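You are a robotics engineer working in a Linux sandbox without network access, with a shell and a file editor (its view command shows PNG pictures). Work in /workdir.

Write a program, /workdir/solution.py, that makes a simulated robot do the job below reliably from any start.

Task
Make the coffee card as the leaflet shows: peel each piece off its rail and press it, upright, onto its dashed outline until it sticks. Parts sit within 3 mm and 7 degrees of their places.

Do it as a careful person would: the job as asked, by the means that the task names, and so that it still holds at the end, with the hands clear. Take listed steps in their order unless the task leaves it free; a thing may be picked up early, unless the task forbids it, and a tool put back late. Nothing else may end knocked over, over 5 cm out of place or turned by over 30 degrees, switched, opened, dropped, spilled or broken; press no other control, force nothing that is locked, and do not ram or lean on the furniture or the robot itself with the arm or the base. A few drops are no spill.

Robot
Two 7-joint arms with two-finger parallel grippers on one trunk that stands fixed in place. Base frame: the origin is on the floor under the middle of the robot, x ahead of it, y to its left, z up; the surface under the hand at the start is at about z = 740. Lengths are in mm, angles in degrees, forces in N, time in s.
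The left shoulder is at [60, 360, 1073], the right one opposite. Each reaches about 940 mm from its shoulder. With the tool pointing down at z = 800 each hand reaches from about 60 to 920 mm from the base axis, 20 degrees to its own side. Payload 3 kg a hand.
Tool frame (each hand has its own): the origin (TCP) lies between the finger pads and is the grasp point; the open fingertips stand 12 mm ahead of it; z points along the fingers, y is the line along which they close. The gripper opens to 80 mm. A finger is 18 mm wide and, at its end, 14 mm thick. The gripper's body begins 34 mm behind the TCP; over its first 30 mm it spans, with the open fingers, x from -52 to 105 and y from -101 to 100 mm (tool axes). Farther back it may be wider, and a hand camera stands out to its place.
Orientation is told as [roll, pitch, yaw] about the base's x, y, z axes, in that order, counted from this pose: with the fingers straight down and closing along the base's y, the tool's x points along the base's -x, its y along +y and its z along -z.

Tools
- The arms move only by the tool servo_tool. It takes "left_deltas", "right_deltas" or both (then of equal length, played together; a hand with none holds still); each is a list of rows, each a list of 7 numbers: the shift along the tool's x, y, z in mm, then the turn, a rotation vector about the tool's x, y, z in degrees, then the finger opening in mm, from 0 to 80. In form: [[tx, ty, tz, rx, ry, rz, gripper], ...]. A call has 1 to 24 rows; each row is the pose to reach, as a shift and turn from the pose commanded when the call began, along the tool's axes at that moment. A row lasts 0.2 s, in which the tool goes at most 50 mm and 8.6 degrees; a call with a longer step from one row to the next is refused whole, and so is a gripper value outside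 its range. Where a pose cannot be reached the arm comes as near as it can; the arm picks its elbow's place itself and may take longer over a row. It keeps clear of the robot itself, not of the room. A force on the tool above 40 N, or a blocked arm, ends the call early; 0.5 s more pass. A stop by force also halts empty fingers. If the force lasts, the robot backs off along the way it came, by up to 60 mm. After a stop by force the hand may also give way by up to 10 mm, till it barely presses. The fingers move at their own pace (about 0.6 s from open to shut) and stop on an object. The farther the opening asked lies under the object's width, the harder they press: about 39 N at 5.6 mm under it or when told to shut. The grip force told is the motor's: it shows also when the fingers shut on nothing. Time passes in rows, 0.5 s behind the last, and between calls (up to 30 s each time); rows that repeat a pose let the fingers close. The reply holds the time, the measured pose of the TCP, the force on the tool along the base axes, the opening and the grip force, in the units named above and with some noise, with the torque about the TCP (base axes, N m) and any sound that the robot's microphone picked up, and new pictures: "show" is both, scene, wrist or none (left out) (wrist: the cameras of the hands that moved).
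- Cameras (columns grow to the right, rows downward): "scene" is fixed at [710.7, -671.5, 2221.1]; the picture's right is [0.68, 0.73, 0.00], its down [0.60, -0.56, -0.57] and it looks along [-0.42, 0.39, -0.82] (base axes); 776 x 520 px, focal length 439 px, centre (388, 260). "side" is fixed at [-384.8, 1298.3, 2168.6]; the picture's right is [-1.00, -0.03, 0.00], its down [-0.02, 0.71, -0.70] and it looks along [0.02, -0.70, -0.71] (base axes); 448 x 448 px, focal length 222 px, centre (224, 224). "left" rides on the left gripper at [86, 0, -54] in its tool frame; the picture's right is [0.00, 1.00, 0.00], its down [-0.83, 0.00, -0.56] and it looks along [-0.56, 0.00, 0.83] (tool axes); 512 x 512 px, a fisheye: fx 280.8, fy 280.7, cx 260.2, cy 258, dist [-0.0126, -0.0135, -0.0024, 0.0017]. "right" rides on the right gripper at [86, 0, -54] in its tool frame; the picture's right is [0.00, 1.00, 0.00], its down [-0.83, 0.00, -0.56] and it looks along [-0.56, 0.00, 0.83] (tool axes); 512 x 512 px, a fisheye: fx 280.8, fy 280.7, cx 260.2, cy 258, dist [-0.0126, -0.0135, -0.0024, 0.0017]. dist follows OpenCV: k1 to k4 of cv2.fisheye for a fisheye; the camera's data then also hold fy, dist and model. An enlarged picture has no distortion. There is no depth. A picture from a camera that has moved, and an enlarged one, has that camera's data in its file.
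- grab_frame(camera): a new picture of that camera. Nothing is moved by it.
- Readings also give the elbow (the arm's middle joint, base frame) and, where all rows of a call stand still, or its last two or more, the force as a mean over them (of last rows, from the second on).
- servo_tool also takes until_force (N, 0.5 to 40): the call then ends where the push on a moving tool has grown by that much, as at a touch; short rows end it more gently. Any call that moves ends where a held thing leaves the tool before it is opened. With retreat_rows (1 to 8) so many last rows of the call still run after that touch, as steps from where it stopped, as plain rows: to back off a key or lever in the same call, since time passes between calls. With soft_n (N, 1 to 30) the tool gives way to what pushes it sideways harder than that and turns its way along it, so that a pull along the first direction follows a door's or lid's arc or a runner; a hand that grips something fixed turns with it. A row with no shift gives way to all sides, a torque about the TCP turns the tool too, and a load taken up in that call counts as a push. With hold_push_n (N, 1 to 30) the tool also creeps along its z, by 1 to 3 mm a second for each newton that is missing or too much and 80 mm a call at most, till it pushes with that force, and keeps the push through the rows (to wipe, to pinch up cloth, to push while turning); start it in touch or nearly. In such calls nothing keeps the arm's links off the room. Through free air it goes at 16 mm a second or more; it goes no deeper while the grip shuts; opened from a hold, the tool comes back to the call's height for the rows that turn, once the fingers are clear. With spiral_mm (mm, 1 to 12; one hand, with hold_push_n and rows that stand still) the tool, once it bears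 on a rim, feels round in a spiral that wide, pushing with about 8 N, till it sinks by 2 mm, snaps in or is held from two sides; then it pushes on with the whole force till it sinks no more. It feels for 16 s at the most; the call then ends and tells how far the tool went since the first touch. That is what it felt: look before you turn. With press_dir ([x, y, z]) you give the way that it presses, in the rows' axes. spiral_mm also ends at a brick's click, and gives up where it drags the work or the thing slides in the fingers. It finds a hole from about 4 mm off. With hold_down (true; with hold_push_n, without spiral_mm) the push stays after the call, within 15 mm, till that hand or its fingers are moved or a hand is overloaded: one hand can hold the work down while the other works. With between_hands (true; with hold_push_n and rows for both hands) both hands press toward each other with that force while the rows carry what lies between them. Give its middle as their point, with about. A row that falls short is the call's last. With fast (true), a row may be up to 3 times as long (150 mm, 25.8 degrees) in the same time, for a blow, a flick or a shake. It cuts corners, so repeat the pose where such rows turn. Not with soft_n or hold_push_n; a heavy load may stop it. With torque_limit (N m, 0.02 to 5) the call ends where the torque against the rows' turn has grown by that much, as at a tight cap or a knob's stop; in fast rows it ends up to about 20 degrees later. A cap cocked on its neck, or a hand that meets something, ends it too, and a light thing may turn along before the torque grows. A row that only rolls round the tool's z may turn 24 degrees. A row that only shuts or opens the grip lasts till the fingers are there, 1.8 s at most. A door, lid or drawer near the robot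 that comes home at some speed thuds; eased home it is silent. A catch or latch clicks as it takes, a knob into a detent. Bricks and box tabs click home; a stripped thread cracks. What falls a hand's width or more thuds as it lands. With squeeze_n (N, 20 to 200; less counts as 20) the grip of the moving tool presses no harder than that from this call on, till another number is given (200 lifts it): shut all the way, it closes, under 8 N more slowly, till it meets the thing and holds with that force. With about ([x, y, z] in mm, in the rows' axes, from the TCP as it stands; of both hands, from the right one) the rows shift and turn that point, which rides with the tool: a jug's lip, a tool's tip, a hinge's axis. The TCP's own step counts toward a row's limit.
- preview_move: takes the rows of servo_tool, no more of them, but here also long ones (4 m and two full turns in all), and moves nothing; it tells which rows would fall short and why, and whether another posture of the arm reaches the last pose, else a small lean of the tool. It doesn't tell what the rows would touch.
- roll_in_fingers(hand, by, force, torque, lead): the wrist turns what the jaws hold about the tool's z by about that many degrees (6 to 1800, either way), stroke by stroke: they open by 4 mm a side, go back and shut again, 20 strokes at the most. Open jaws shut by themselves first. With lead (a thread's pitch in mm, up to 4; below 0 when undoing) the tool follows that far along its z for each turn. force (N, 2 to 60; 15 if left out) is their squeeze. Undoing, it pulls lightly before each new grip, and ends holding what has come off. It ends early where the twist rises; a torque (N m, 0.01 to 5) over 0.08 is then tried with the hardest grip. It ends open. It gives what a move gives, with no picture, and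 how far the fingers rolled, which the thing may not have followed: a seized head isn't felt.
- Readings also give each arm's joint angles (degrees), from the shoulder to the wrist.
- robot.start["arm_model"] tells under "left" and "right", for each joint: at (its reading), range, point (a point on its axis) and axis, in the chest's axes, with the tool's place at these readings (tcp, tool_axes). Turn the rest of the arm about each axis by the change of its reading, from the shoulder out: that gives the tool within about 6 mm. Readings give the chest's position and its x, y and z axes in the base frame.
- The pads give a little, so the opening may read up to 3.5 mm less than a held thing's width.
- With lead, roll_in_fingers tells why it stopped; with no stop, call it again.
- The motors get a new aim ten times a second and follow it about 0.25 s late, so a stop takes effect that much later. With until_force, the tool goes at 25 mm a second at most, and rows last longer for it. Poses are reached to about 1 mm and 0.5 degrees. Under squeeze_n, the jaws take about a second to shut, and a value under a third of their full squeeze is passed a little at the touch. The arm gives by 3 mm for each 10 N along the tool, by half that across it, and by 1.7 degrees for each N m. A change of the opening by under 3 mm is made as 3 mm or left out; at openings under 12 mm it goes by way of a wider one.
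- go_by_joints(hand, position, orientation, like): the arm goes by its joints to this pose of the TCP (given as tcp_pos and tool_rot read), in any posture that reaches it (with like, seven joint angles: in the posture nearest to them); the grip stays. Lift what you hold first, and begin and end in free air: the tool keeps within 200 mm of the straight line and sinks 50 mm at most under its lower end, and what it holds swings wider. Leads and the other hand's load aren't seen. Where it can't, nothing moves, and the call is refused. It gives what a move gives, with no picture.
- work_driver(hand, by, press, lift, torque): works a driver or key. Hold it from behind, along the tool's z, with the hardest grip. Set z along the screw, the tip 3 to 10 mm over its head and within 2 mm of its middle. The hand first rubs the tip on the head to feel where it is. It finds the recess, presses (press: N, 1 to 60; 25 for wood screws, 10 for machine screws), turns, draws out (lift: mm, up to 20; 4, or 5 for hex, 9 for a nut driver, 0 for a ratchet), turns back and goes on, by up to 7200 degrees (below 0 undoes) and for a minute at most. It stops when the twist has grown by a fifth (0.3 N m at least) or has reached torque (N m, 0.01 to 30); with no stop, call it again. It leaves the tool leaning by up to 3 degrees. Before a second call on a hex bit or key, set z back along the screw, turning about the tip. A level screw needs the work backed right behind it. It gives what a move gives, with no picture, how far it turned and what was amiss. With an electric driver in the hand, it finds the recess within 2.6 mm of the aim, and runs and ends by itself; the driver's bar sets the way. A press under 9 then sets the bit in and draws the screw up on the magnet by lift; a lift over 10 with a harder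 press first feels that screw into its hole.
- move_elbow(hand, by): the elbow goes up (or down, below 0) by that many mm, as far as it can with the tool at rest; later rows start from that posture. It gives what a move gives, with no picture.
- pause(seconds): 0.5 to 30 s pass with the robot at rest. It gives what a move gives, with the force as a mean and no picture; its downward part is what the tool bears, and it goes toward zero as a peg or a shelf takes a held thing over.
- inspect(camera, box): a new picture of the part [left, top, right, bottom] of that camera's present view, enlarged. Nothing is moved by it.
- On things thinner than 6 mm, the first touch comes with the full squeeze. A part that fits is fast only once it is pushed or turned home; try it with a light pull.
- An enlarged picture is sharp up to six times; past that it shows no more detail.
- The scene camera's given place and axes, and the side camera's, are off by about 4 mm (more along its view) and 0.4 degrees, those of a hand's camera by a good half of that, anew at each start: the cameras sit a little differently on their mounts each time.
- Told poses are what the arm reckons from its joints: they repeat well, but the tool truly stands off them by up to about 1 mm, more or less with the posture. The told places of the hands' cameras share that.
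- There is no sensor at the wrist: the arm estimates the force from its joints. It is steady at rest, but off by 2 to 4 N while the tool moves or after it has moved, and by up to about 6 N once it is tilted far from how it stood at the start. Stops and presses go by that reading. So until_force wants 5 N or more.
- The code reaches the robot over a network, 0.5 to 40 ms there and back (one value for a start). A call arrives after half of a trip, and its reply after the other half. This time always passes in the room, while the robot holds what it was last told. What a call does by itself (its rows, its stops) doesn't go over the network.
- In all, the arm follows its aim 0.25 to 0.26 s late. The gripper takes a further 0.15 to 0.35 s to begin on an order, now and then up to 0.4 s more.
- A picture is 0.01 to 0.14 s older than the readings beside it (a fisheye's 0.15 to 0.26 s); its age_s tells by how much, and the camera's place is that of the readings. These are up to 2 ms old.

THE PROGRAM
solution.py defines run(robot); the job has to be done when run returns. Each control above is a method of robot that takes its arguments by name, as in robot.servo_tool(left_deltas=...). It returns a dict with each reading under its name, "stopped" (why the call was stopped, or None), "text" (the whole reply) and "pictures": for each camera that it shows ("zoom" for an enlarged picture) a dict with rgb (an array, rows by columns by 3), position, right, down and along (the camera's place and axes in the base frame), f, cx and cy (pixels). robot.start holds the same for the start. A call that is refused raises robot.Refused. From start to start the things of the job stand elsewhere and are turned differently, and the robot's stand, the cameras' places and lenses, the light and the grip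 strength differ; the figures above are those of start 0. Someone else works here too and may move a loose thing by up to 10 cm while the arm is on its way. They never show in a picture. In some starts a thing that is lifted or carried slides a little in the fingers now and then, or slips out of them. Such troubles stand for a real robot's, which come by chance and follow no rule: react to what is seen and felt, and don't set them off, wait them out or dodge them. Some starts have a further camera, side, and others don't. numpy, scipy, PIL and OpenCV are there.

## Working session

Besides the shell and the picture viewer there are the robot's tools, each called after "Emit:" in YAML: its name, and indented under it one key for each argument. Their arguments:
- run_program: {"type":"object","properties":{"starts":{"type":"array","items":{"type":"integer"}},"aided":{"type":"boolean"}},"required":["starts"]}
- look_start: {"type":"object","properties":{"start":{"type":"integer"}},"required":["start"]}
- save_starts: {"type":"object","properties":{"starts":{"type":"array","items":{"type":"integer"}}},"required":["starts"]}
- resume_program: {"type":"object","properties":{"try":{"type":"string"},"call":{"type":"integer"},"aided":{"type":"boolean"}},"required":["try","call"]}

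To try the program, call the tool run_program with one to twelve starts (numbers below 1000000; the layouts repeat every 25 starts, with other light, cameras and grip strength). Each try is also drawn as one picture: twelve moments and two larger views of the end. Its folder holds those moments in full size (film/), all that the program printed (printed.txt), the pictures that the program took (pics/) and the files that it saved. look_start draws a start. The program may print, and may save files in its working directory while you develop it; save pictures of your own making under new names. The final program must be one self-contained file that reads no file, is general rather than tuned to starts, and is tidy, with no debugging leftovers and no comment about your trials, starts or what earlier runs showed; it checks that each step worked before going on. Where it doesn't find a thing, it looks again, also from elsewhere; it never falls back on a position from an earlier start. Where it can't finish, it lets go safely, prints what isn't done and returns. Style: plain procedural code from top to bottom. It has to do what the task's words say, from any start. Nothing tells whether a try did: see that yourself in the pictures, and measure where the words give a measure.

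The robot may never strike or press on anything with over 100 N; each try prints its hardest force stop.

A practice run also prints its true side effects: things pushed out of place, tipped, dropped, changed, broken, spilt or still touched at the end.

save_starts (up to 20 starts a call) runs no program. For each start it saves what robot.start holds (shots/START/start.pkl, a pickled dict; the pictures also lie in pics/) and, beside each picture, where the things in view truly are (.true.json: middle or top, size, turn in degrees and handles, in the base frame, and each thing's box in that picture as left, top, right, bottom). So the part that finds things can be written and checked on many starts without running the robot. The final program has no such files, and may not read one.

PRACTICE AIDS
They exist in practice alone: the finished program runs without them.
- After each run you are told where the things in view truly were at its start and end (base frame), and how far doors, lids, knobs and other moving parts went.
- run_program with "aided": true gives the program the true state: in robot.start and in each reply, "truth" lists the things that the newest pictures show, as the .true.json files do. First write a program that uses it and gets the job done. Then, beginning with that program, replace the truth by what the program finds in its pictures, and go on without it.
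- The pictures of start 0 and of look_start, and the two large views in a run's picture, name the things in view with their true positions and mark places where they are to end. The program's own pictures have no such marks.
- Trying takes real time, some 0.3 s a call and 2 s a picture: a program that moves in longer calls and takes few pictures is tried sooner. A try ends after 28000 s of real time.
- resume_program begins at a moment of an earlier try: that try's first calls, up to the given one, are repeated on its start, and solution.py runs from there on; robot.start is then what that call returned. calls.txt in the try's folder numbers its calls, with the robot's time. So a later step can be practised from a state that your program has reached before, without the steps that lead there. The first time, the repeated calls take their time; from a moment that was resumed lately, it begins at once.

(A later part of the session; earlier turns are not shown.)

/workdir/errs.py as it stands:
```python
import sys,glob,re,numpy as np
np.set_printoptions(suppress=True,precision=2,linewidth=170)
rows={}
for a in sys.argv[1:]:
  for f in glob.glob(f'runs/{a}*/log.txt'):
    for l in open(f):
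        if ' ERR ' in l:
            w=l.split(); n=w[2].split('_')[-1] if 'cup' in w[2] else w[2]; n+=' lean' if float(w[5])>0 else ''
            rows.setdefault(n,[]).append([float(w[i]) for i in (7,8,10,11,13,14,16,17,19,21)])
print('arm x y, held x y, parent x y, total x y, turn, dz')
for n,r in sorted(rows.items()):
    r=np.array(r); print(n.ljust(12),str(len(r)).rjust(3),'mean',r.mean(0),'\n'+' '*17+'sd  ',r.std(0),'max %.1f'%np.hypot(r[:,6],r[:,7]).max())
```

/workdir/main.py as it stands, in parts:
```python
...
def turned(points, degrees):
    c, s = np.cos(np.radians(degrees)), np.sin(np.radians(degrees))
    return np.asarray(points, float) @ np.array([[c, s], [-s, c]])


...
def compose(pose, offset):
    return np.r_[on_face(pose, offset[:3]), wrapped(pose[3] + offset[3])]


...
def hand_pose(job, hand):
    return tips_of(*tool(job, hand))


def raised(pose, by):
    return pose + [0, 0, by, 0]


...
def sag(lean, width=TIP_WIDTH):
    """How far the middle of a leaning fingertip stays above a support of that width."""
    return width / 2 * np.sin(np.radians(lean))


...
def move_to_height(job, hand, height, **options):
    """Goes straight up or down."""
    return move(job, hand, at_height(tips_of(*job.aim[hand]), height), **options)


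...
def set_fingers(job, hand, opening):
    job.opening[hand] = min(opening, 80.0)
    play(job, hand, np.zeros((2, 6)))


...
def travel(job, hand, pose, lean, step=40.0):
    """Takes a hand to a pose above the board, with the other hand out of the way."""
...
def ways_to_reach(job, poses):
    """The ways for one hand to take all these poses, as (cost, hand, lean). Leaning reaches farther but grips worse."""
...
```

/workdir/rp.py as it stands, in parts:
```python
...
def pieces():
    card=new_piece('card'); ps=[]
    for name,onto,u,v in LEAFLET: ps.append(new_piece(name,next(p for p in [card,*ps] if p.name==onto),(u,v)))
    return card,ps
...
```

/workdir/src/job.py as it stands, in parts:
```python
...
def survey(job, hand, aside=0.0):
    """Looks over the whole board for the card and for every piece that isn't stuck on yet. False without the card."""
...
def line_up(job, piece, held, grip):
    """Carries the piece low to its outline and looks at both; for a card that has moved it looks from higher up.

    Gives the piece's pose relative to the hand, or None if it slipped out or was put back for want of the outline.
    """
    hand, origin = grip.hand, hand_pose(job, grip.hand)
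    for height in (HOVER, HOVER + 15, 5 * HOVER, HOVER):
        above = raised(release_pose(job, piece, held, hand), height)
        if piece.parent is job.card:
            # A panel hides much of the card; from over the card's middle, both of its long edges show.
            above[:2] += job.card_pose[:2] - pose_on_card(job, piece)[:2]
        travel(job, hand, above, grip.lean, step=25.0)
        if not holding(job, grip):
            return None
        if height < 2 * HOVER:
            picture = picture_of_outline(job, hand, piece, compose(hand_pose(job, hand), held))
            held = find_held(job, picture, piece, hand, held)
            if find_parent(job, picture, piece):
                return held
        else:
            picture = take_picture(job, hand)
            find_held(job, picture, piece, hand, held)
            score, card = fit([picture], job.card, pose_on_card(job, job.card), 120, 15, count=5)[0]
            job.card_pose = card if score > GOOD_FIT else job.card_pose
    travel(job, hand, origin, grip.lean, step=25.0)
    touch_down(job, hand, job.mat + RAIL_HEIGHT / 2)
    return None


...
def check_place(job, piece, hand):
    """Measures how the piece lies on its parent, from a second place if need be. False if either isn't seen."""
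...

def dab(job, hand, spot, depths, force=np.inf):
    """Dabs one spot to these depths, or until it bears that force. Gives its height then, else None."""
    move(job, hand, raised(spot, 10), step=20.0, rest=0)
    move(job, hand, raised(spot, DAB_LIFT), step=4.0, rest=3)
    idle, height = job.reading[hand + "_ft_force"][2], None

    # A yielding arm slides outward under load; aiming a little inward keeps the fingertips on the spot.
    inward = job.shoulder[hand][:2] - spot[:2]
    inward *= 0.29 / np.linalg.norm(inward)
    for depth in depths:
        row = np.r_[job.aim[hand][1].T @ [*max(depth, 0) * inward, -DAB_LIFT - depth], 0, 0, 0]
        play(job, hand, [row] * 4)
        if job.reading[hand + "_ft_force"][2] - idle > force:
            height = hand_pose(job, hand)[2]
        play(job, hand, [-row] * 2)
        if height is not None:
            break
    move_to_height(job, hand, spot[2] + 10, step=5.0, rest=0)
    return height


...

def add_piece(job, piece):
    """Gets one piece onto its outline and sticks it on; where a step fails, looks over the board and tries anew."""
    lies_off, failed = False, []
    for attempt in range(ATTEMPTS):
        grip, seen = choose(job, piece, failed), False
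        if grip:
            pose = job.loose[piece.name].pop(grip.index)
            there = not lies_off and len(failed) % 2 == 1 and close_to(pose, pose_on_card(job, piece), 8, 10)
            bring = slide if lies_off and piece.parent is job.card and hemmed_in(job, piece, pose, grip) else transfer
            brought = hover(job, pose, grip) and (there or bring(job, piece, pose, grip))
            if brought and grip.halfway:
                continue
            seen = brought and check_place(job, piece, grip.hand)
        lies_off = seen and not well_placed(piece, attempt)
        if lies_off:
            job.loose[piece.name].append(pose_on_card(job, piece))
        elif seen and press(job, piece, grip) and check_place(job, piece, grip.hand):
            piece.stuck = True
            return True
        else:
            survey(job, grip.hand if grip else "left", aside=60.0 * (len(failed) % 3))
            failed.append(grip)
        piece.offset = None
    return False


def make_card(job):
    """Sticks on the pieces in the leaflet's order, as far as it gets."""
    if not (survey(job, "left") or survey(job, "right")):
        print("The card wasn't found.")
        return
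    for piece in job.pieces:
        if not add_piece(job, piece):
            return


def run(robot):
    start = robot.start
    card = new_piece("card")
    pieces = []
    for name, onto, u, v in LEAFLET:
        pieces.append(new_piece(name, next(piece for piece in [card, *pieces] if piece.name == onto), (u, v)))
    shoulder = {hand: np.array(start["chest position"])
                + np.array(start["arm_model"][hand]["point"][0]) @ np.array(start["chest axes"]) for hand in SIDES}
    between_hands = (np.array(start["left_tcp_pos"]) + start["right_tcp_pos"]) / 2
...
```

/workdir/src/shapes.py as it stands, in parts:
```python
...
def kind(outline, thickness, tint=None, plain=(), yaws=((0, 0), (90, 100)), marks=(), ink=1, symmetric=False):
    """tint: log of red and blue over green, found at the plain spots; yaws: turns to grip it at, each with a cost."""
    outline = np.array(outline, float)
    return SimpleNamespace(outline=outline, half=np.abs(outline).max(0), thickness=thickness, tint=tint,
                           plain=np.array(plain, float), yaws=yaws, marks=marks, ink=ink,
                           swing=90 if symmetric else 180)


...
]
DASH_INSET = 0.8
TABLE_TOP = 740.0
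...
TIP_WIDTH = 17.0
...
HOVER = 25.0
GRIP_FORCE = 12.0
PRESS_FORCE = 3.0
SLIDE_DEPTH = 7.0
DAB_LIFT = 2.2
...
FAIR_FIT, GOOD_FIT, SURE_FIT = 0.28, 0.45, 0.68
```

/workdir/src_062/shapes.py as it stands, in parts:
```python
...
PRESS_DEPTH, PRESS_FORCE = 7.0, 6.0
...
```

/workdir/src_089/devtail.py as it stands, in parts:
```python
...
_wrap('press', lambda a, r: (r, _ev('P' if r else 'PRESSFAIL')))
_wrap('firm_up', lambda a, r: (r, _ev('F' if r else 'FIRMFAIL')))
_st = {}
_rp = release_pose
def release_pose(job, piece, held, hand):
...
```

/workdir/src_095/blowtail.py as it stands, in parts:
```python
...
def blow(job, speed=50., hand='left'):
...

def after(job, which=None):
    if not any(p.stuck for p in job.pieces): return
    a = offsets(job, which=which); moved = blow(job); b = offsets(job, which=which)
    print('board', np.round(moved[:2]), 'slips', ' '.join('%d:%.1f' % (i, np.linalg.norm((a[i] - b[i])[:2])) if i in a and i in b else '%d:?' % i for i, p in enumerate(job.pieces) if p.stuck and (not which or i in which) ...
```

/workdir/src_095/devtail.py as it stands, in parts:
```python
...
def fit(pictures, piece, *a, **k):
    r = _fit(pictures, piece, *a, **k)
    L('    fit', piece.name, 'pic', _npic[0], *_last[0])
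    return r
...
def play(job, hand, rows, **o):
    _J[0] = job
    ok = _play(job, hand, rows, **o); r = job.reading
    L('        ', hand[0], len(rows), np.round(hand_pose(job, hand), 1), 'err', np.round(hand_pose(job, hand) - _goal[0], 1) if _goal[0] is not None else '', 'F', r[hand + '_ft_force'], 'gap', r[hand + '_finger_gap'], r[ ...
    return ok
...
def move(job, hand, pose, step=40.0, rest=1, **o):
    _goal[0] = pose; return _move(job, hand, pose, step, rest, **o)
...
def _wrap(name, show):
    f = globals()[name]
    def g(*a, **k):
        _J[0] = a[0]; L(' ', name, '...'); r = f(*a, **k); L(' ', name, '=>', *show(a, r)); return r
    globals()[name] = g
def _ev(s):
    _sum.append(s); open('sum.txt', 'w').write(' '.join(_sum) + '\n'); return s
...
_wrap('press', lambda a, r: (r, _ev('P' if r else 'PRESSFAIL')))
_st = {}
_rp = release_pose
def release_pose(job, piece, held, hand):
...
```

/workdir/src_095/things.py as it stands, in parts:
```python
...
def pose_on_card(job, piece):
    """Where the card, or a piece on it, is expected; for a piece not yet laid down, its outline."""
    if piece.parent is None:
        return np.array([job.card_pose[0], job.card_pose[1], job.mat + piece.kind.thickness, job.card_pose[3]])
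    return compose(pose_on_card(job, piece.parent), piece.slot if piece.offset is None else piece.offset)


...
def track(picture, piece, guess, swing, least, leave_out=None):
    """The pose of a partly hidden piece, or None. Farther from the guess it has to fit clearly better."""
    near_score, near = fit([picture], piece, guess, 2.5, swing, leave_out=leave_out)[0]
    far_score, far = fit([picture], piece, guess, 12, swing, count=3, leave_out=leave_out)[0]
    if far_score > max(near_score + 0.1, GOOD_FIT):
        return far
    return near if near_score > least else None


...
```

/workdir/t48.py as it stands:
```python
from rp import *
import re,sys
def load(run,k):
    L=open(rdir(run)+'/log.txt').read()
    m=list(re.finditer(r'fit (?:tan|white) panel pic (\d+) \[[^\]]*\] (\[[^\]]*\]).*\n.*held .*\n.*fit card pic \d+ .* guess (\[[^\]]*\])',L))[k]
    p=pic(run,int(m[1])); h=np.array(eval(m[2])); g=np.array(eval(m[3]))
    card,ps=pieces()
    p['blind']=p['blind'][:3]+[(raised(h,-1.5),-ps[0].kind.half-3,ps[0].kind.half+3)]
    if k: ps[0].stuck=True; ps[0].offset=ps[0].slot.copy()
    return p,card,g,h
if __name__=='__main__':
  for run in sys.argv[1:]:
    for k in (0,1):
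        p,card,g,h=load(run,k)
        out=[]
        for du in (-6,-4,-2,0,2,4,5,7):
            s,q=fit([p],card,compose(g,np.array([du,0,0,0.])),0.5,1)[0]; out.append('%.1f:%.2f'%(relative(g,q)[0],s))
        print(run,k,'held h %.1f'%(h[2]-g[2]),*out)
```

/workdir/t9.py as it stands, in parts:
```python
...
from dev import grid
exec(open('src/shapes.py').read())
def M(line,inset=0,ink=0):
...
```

```bash
cd /workdir && python3 - <<'E'
s=open('src/job.py').read()
a=s.index('def dab('); b=s.index('def add_piece(')
s=s[:a]+'''def dab(job, hand, spot):
    """Dabs a spot ever deeper until it bears the fingertips. True if it does so at the height expected.

    The glue takes under a light touch, while a hard or sudden one may shear it.
    """
    move(job, hand, raised(spot, 10), step=20.0, rest=0)
    move(job, hand, raised(spot, DAB_LIFT), step=4.0, rest=3)
    idle = job.reading[hand + "_ft_force"][2]

    # A yielding arm slides outward under load; aiming a little inward keeps the fingertips on the spot.
    inward = job.shoulder[hand][:2] - spot[:2]
    inward *= 0.29 / np.linalg.norm(inward)
    for depth in np.arange(-0.4, 6, 0.4):
        row = np.r_[job.aim[hand][1].T @ [*max(depth, 0) * inward, -DAB_LIFT - depth], 0, 0, 0]
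        play(job, hand, [row] * 4)
        force, rise = job.reading[hand + "_ft_force"][2] - idle, hand_pose(job, hand)[2] - spot[2]
        play(job, hand, [-row] * 2)
        if force > PRESS_FORCE and depth + rise > PRESS_DEPTH:
            break
    move_to_height(job, hand, spot[2] + 10, step=5.0, rest=0)
    return force > PRESS_FORCE and abs(rise) < 1.8


def press(job, piece, hand, yaw, spots):
    """Presses a piece on at these spots with the low edge of the shut fingertips. True if each of them was felt."""
    pose, felt = pose_on_card(job, piece), []
    set_fingers(job, hand, 0.0)
    for spot in spots:
        tips = compose(pose, np.r_[turned([TIP_WIDTH / 2, 0], yaw) + spot, 0, yaw])
        ways = [way for way in ways_to_reach(job, [tips]) if way[1] == hand and way[2] >= 5]
        job.lean[hand] = min(ways, default=[15])[-1]
        felt.append(dab(job, hand, raised(tips, sag(job.lean[hand]))))
    job.opening[hand] = min(2 * piece.kind.half.max() + 10, 80.0)
    move(job, hand, compose(pose, np.array([0, 0, HOVER, yaw])), step=20.0, rest=3)
    return all(felt)


'''+s[b:]
s=s.replace('''    lies_off, failed = False, []
    for attempt''','''    spots = [(-45, 0), (45, 0), (0, 0)] if piece.parent is job.card else [(0, 0)]
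    lies_off, failed = False, []
    for attempt''')
s=s.replace("elif seen and press(job, piece, grip) and check_place(job, piece, grip.hand):","elif seen and press(job, piece, grip.hand, grip.grasp[3], spots) and check_place(job, piece, grip.hand):")
a=s.index('def make_card('); b=s.index('def run(robot)')
s=s[:a]+'''def firm_up(job, piece):
    """Looks at a piece and presses it once more, as work on the others can loosen it. True if it was felt."""
    (spot, yaw), offset = BARE_SPOTS.get(piece.name, ((0, 0), 90)), piece.offset
    above = compose(pose_on_card(job, piece), np.array([0, 0, HOVER, yaw]))
    _, hand, lean = min(ways_to_reach(job, [above]), default=(0, "left", 15))
    job.opening[hand] = 80.0
    if travel(job, hand, above, lean) and check_place(job, piece, hand):
        return press(job, piece, hand, yaw, [spot])
    piece.offset = offset
    return False


def make_card(job):
    """Sticks on the pieces in the leaflet's order, as far as it gets, and then goes over them all once more."""
    if not (survey(job, "left") or survey(job, "right")):
        print("The card wasn't found.")
        return
    for piece in job.pieces:
        if not add_piece(job, piece):
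            return
    for piece in job.pieces:
        if not (firm_up(job, piece) or survey(job, "left") and firm_up(job, piece)):
            print(f"Not done: the {piece.name} didn't get its last press.")


'''+s[b:]
s=s.replace('''            # A panel hides much of the card; from over the card's middle, both of its long edges show.
            above[:2] += job.card_pose[:2] - pose_on_card(job, piece)[:2]
''','''            # A panel hides much of the card; from just past the card's middle, its near end and both sides show.
            above[:2] += job.card_pose[:2] - pose_on_card(job, piece)[:2] + turned([20, 0], above[3])
''')
open('src/job.py','w').write(s)
s=open('src/shapes.py').read()
s=s.replace("PRESS_FORCE = 3.0","PRESS_FORCE, PRESS_DEPTH = 1.5, 1.2")
import re
s=re.sub(r"RISING_DABS = .*\nFADING_DABS = .*\n","",s)
s=s.replace("DASH_INSET = ",'''# Where the fingertips still fit on the pieces that carry others, and at what turn.
BARE_SPOTS = {"white panel": ((-5, -25), 0), "tan panel": ((-25, -14), 0),
              "yellow cup": ((-2, 11), 90), "teal cup": ((-2, 11), 90), "red cup": ((-2, 11), 90)}
DASH_INSET = ''')
open('src/shapes.py','w').write(s)
s=open('src/things.py').read()
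s=s.replace("fit([picture], piece, guess, 2.5, swing, leave_out=leave_out)[0]","fit([picture], piece, guess, 2.5, swing, count=3, leave_out=leave_out)[0]")
open('src/things.py','w').write(s)
s=open('src/devtail.py').read()
s=s.replace("_st = {}\n","_wrap('firm_up', lambda a, r: (r, _ev('F' if r else 'FIRMFAIL')))\n_st = {}\n")
open('src/devtail.py','w').write(s)
s=open('src/blowtail.py').read()
s=s.replace("def after(job, which=None):","def after(job, which=None, hand='left'):").replace("moved = blow(job);","moved = blow(job, hand=hand);")
s=s.replace("""    print('board', np.round(moved[:2]), 'slips', ' '.join('%d:%.1f' % (i, np.linalg.norm((a[i] - b[i])[:2])) if i in a and i in b else '%d:?' % i for i, p in enumerate(job.pieces) if p.stuck and (not which or i in which)))""",
"""    d = {i: np.linalg.norm((a[i] - b[i])[:2]) if i in a and i in b else -1 for i, p in enumerate(job.pieces) if p.stuck and (not which or i in which)}
    print('board', np.round(moved[:2]), len(d), 'slips', ' '.join('%d:%.1f' % x for x in d.items() if not 0 <= x[1] < 0.7))""")
open('src/blowtail.py','w').write(s)
open('src/twotail.py','w').write('''

_fu = firm_up; _after = after
def firm_up(job, piece):
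    if piece is job.pieces[0] and not hasattr(job, 'knocked'):
        job.knocked = True; _after(job, hand='left' if job.board[1] > 50 else 'right'); job.second = 'right' if job.board[1] < 50 or job.board[0] > 700 else 'right'
    return _fu(job, piece)
def after(job):
    _after(job, hand='left' if job.board[1] > 40 else 'right')
''')
E
sed -i "s/; job.second = .*//" src/twotail.py
sh build.sh devtail blowtail twotail; python3 - <<'E'
import sys; sys.argv=['x']; sys.path.insert(0,'/workdir')
from t48 import *
p,card,g,h=load('095_start34',1); print(track(p,card,g,3,GOOD_FIT))
E
```

```text
[676.91 109.61 752.2  -89.69]
```

Emit:
run_program:
  starts: [34,7,1,11,4,23]

```text
start 34: the program ran to its end; ended at 1278 s after 1009 calls; force stops 0; side effects: none; picture: runs/106_start34/film.png
truly, at the start (base frame, mm): tan ribbed panel middle [680.0, 335.0, 760.0], turned -90.0 degrees; white lower panel middle [585.0, 335.0, 760.0], turned -90.0 degrees; red cup cutout middle [595.0, -115.0, 761.0], turned -90.0 degrees; steam cutout middle [680.0, -116.0, 761.0], turned -90.0 degrees; teal cup cutout middle [595.0, -170.0, 761.0], turned -90.0 degrees; steam cutout middle [680.0, -171.0, 761.0], turned -90.0 degrees; small heart cutout middle [760.0, -170.0, 761.0], turned -90.0 degrees; yellow cup cutout middle [595.0, -60.0, 761.0], turned -90.0 degrees; steam cutout middle [680.0, -61.0, 761.0], turned -90.0 degrees; oval coffee label middle [770.0, 380.0, 761.0], turned -90.0 degrees; pink greeting banner middle [770.0, 290.0, 761.0], turned -90.0 degrees; large brown card middle [680.0, 110.0, 751.0], turned -90.0 degrees; green project board middle [680.0, 110.0, 749.0], turned -90.0 degrees
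truly, at the end (base frame, mm): tan ribbed panel middle [709.0, 39.0, 753.0], turned -90.0 degrees; white lower panel middle [648.0, 38.0, 753.0], turned -90.0 degrees; red cup cutout middle [654.0, 104.0, 755.0], turned -90.0 degrees; steam cutout middle [700.0, 13.0, 755.0], turned -89.0 degrees; small heart cutout middle [654.0, 12.0, 758.0], turned -89.0 degrees; teal cup cutout middle [654.0, 11.0, 755.0], turned -90.0 degrees; steam cutout middle [700.0, -25.0, 755.0], turned -90.0 degrees; small heart cutout middle [654.0, -26.0, 758.0], turned -90.0 degrees; yellow cup cutout middle [654.0, -27.0, 755.0], turned -90.0 degrees; steam cutout middle [699.0, 105.0, 755.0], turned -90.0 degrees; small heart cutout middle [654.0, 105.0, 758.0], turned -90.0 degrees; oval coffee label middle [653.0, 58.0, 755.0], turned -90.0 degrees; pink greeting banner middle [720.0, 59.0, 755.0], turned -90.0 degrees; large brown card middle [678.0, 39.0, 751.0], turned -90.0 degrees; green project board middle [678.0, 39.0, 749.0], turned -90.0 degrees; coffee card leaflet middle [960.0, 156.0, 873.0], turned -94.0 degrees
board [ -0. -35.] 13 slips 
board [ -0. -37.] 13 slips 
S SLID(-3.1,-1.7,0) S S

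start 7: the program ran to its end; ended at 1335 s after 1031 calls; force stops 0; side effects: none; picture: runs/106_start7/film.png
truly, at the start (base frame, mm): tan ribbed panel middle [730.0, 385.0, 760.0], turned -90.0 degrees; white lower panel middle [635.0, 385.0, 760.0], turned -90.0 degrees; red cup cutout middle [645.0, -65.0, 761.0], turned -90.0 degrees; steam cutout middle [730.0, -65.0, 761.0], turned -90.0 degrees; teal cup cutout middle [645.0, -120.0, 761.0], turned -90.0 degrees; steam cutout middle [730.0, -120.0, 761.0], turned -90.0 degrees; yellow cup cutout middle [645.0, -10.0, 761.0], turned -90.0 degrees; steam cutout middle [730.0, -10.0, 761.0], turned -90.0 degrees; oval coffee label middle [820.0, 430.0, 761.0], turned -90.0 degrees; pink greeting banner middle [820.0, 340.0, 761.0], turned -90.0 degrees; large brown card middle [730.0, 160.0, 751.0], turned -90.0 degrees; green project board middle [730.0, 160.0, 749.0], turned -90.0 degrees
truly, at the end (base frame, mm): tan ribbed panel middle [757.0, 90.0, 753.0], turned -90.0 degrees; white lower panel middle [697.0, 89.0, 753.0], turned -90.0 degrees; red cup cutout middle [702.0, 155.0, 755.0], turned -90.0 degrees; steam cutout middle [748.0, 63.0, 755.0], turned -89.0 degrees; small heart cutout middle [703.0, 64.0, 758.0], turned -89.0 degrees; teal cup cutout middle [703.0, 62.0, 755.0], turned -90.0 degrees; steam cutout middle [747.0, 26.0, 755.0], turned -90.0 degrees; small heart cutout middle [702.0, 157.0, 758.0], turned -90.0 degrees; yellow cup cutout middle [703.0, 24.0, 755.0], turned -91.0 degrees; steam cutout middle [748.0, 156.0, 755.0], turned -90.0 degrees; small heart cutout middle [703.0, 26.0, 758.0], turned -91.0 degrees; oval coffee label middle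 [702.0, 109.0, 755.0], turned -90.0 degrees; pink greeting banner middle [769.0, 108.0, 755.0], turned -89.0 degrees; large brown card middle [727.0, 90.0, 751.0], turned -90.0 degrees; green project board middle [728.0, 89.0, 749.0], turned -90.0 degrees; coffee card leaflet middle [1008.0, 125.0, 873.0], turned -91.0 degrees
board [  1. -36.] 13 slips 
board [  0. -37.] 13 slips 
S S S

start 1: the program ran to its end; ended at 1296 s after 1006 calls; force stops 0; side effects: none; picture: runs/106_start1/film.png
truly, at the start (base frame, mm): tan ribbed panel middle [680.0, 385.0, 760.0], turned -90.0 degrees; white lower panel middle [585.0, 385.0, 760.0], turned -90.0 degrees; red cup cutout middle [595.0, -65.0, 761.0], turned -90.0 degrees; steam cutout middle [680.0, -66.0, 761.0], turned -90.0 degrees; small heart cutout middle [760.0, -65.0, 761.0], turned -90.0 degrees; teal cup cutout middle [595.0, -120.0, 761.0], turned -90.0 degrees; steam cutout middle [680.0, -121.0, 761.0], turned -90.0 degrees; small heart cutout middle [760.0, -120.0, 761.0], turned -90.0 degrees; yellow cup cutout middle [595.0, -10.0, 761.0], turned -90.0 degrees; steam cutout middle [680.0, -11.0, 761.0], turned -90.0 degrees; oval coffee label middle [770.0, 430.0, 761.0], turned -90.0 degrees; pink greeting banner middle [770.0, 340.0, 761.0], turned -90.0 degrees; large brown card middle [680.0, 160.0, 751.0], turned -90.0 degrees; green project board middle [680.0, 160.0, 749.0], turned -90.0 degrees
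truly, at the end (base frame, mm): tan ribbed panel middle [710.0, 86.0, 753.0], turned -90.0 degrees; white lower panel middle [650.0, 85.0, 753.0], turned -90.0 degrees; red cup cutout middle [655.0, 151.0, 755.0], turned -90.0 degrees; steam cutout middle [702.0, 59.0, 755.0], turned -90.0 degrees; small heart cutout middle [656.0, 59.0, 758.0], turned -88.0 degrees; teal cup cutout middle [656.0, 58.0, 755.0], turned -90.0 degrees; steam cutout middle [701.0, 22.0, 755.0], turned -90.0 degrees; small heart cutout middle [656.0, 23.0, 758.0], turned -88.0 degrees; yellow cup cutout middle [656.0, 21.0, 755.0], turned -90.0 degrees; steam cutout middle [702.0, 152.0, 755.0], turned -90.0 degrees; small heart cutout middle [654.0, 154.0, 758.0], turned -91.0 degrees; oval coffee label middle [655.0, 104.0, 755.0], turned -90.0 degrees; pink greeting banner middle [722.0, 106.0, 755.0], turned -90.0 degrees; large brown card middle [680.0, 86.0, 751.0], turned -90.0 degrees; green project board middle [681.0, 86.0, 749.0], turned -90.0 degrees; coffee card leaflet middle [951.0, 147.0, 873.0], turned -90.0 degrees
board [  1. -37.] 13 slips 
board [ -1. -37.] 13 slips 
S SLID(-4.0,0.1,0) LINEFAIL S S S

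start 11: the program ran to its end; ended at 1313 s after 989 calls; force stops 0; side effects: none; picture: runs/106_start11/film.png
truly, at the start (base frame, mm): tan ribbed panel middle [680.0, 235.0, 760.0], turned -90.0 degrees; white lower panel middle [585.0, 235.0, 760.0], turned -90.0 degrees; red cup cutout middle [595.0, -215.0, 761.0], turned -90.0 degrees; steam cutout middle [680.0, -216.0, 761.0], turned -90.0 degrees; small heart cutout middle [760.0, -215.0, 761.0], turned -90.0 degrees; teal cup cutout middle [595.0, -270.0, 761.0], turned -90.0 degrees; steam cutout middle [680.0, -271.0, 761.0], turned -90.0 degrees; small heart cutout middle [760.0, -270.0, 761.0], turned -90.0 degrees; yellow cup cutout middle [595.0, -160.0, 761.0], turned -90.0 degrees; steam cutout middle [680.0, -161.0, 761.0], turned -90.0 degrees; small heart cutout middle [760.0, -160.0, 761.0], turned -90.0 degrees; oval coffee label middle [770.0, 280.0, 761.0], turned -90.0 degrees; pink greeting banner middle [770.0, 190.0, 761.0], turned -90.0 degrees; large brown card middle [680.0, 10.0, 751.0], turned -90.0 degrees; green project board middle [680.0, 10.0, 749.0], turned -90.0 degrees; coffee card leaflet middle [953.0, 36.0, 873.0], turned -88.0 degrees
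truly, at the end (base frame, mm): tan ribbed panel middle [711.0, 15.0, 753.0], turned -90.0 degrees; white lower panel middle [650.0, 15.0, 753.0], turned -90.0 degrees; red cup cutout middle [656.0, 80.0, 755.0], turned -90.0 degrees; steam cutout middle [701.0, -11.0, 755.0], turned -90.0 degrees; small heart cutout middle [654.0, -13.0, 758.0], turned -89.0 degrees; teal cup cutout middle [656.0, -13.0, 755.0], turned -90.0 degrees; steam cutout middle [702.0, -48.0, 755.0], turned -90.0 degrees; small heart cutout middle [655.0, -48.0, 758.0], turned -90.0 degrees; yellow cup cutout middle [656.0, -50.0, 755.0], turned -90.0 degrees; steam cutout middle [702.0, 81.0, 755.0], turned -90.0 degrees; small heart cutout middle [656.0, 82.0, 758.0], turned -90.0 degrees; oval coffee label middle [656.0, 34.0, 755.0], turned -91.0 degrees; pink greeting banner middle [722.0, 34.0, 755.0], turned -91.0 degrees; large brown card middle [680.0, 15.0, 751.0], turned -90.0 degrees; green project board middle [681.0, 15.0, 749.0], turned -90.0 degrees; coffee card leaflet middle [953.0, 36.0, 873.0], turned -88.0 degrees
board [-1. 36.] 13 slips 0:1.5 5:1.3 7:1.4
board [  1. -32.] 13 slips 
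S S S

start 4: the program ran to its end; ended at 1339 s after 1012 calls; force stops 0; side effects: none; picture: runs/106_start4/film.png
truly, at the start (base frame, mm): tan ribbed panel middle [730.0, 285.0, 760.0], turned -90.0 degrees; white lower panel middle [635.0, 285.0, 760.0], turned -90.0 degrees; red cup cutout middle [645.0, -165.0, 761.0], turned -90.0 degrees; steam cutout middle [730.0, -166.0, 761.0], turned -90.0 degrees; teal cup cutout middle [645.0, -220.0, 761.0], turned -90.0 degrees; steam cutout middle [730.0, -221.0, 761.0], turned -90.0 degrees; small heart cutout middle [810.0, -220.0, 761.0], turned -90.0 degrees; yellow cup cutout middle [645.0, -110.0, 761.0], turned -90.0 degrees; steam cutout middle [730.0, -111.0, 761.0], turned -90.0 degrees; oval coffee label middle [820.0, 330.0, 761.0], turned -90.0 degrees; pink greeting banner middle [820.0, 240.0, 761.0], turned -90.0 degrees; large brown card middle [730.0, 60.0, 751.0], turned -90.0 degrees; green project board middle [730.0, 60.0, 749.0], turned -90.0 degrees
truly, at the end (base frame, mm): tan ribbed panel middle [758.0, 61.0, 753.0], turned -90.0 degrees; white lower panel middle [697.0, 61.0, 753.0], turned -90.0 degrees; red cup cutout middle [703.0, 126.0, 755.0], turned -90.0 degrees; steam cutout middle [749.0, 35.0, 755.0], turned -90.0 degrees; small heart cutout middle [702.0, 34.0, 758.0], turned -89.0 degrees; teal cup cutout middle [703.0, 32.0, 755.0], turned -90.0 degrees; steam cutout middle [749.0, -2.0, 755.0], turned -90.0 degrees; small heart cutout middle [702.0, -4.0, 758.0], turned -90.0 degrees; yellow cup cutout middle [703.0, -5.0, 755.0], turned -90.0 degrees; steam cutout middle [748.0, 127.0, 755.0], turned -90.0 degrees; small heart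 cutout middle [702.0, 129.0, 758.0], turned -91.0 degrees; oval coffee label middle [702.0, 79.0, 755.0], turned -90.0 degrees; pink greeting banner middle [769.0, 81.0, 755.0], turned -90.0 degrees; large brown card middle [728.0, 61.0, 751.0], turned -90.0 degrees; green project board middle [728.0, 62.0, 749.0], turned -90.0 degrees; coffee card leaflet middle [1025.0, 39.0, 873.0], turned -90.0 degrees
board [ -1. -35.] 13 slips 
board [ 1. 35.] 13 slips 
S S S

start 23: the program ran to its end; ended at 1367 s after 1026 calls; force stops 0; side effects: none; picture: runs/106_start23/film.png
truly, at the start (base frame, mm): tan ribbed panel middle [730.0, 235.0, 760.0], turned -90.0 degrees; white lower panel middle [635.0, 235.0, 760.0], turned -90.0 degrees; red cup cutout middle [645.0, -215.0, 761.0], turned -90.0 degrees; steam cutout middle [730.0, -216.0, 761.0], turned -90.0 degrees; teal cup cutout middle [645.0, -270.0, 761.0], turned -90.0 degrees; steam cutout middle [730.0, -271.0, 761.0], turned -90.0 degrees; yellow cup cutout middle [645.0, -160.0, 761.0], turned -90.0 degrees; steam cutout middle [730.0, -161.0, 761.0], turned -90.0 degrees; oval coffee label middle [820.0, 280.0, 761.0], turned -90.0 degrees; pink greeting banner middle [820.0, 190.0, 761.0], turned -90.0 degrees; large brown card middle [730.0, 10.0, 751.0], turned -90.0 degrees; green project board middle [730.0, 10.0, 749.0], turned -90.0 degrees
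truly, at the end (base frame, mm): tan ribbed panel middle [760.0, 13.0, 753.0], turned -89.0 degrees; white lower panel middle [698.0, 13.0, 753.0], turned -90.0 degrees; red cup cutout middle [704.0, 77.0, 755.0], turned -91.0 degrees; steam cutout middle [751.0, -13.0, 755.0], turned -89.0 degrees; small heart cutout middle [702.0, -14.0, 758.0], turned -90.0 degrees; teal cup cutout middle [703.0, -16.0, 755.0], turned -91.0 degrees; steam cutout middle [752.0, -50.0, 755.0], turned -90.0 degrees; small heart cutout middle [702.0, -51.0, 758.0], turned -91.0 degrees; yellow cup cutout middle [703.0, -53.0, 755.0], turned -91.0 degrees; steam cutout middle [750.0, 79.0, 755.0], turned -89.0 degrees; small heart cutout middle [704.0, 79.0, 758.0], turned -90.0 degrees; oval coffee label middle [703.0, 32.0, 755.0], turned -91.0 degrees; pink greeting banner middle [771.0, 33.0, 755.0], turned -89.0 degrees; large brown card middle [729.0, 13.0, 751.0], turned -90.0 degrees; green project board middle [729.0, 12.0, 749.0], turned -90.0 degrees; coffee card leaflet middle [1007.0, 6.0, 873.0], turned -86.0 degrees
board [ 1. 35.] 13 slips 1:1.2
board [  0. -33.] 13 slips 
S LINEFAIL S PICKFAIL S S S
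```

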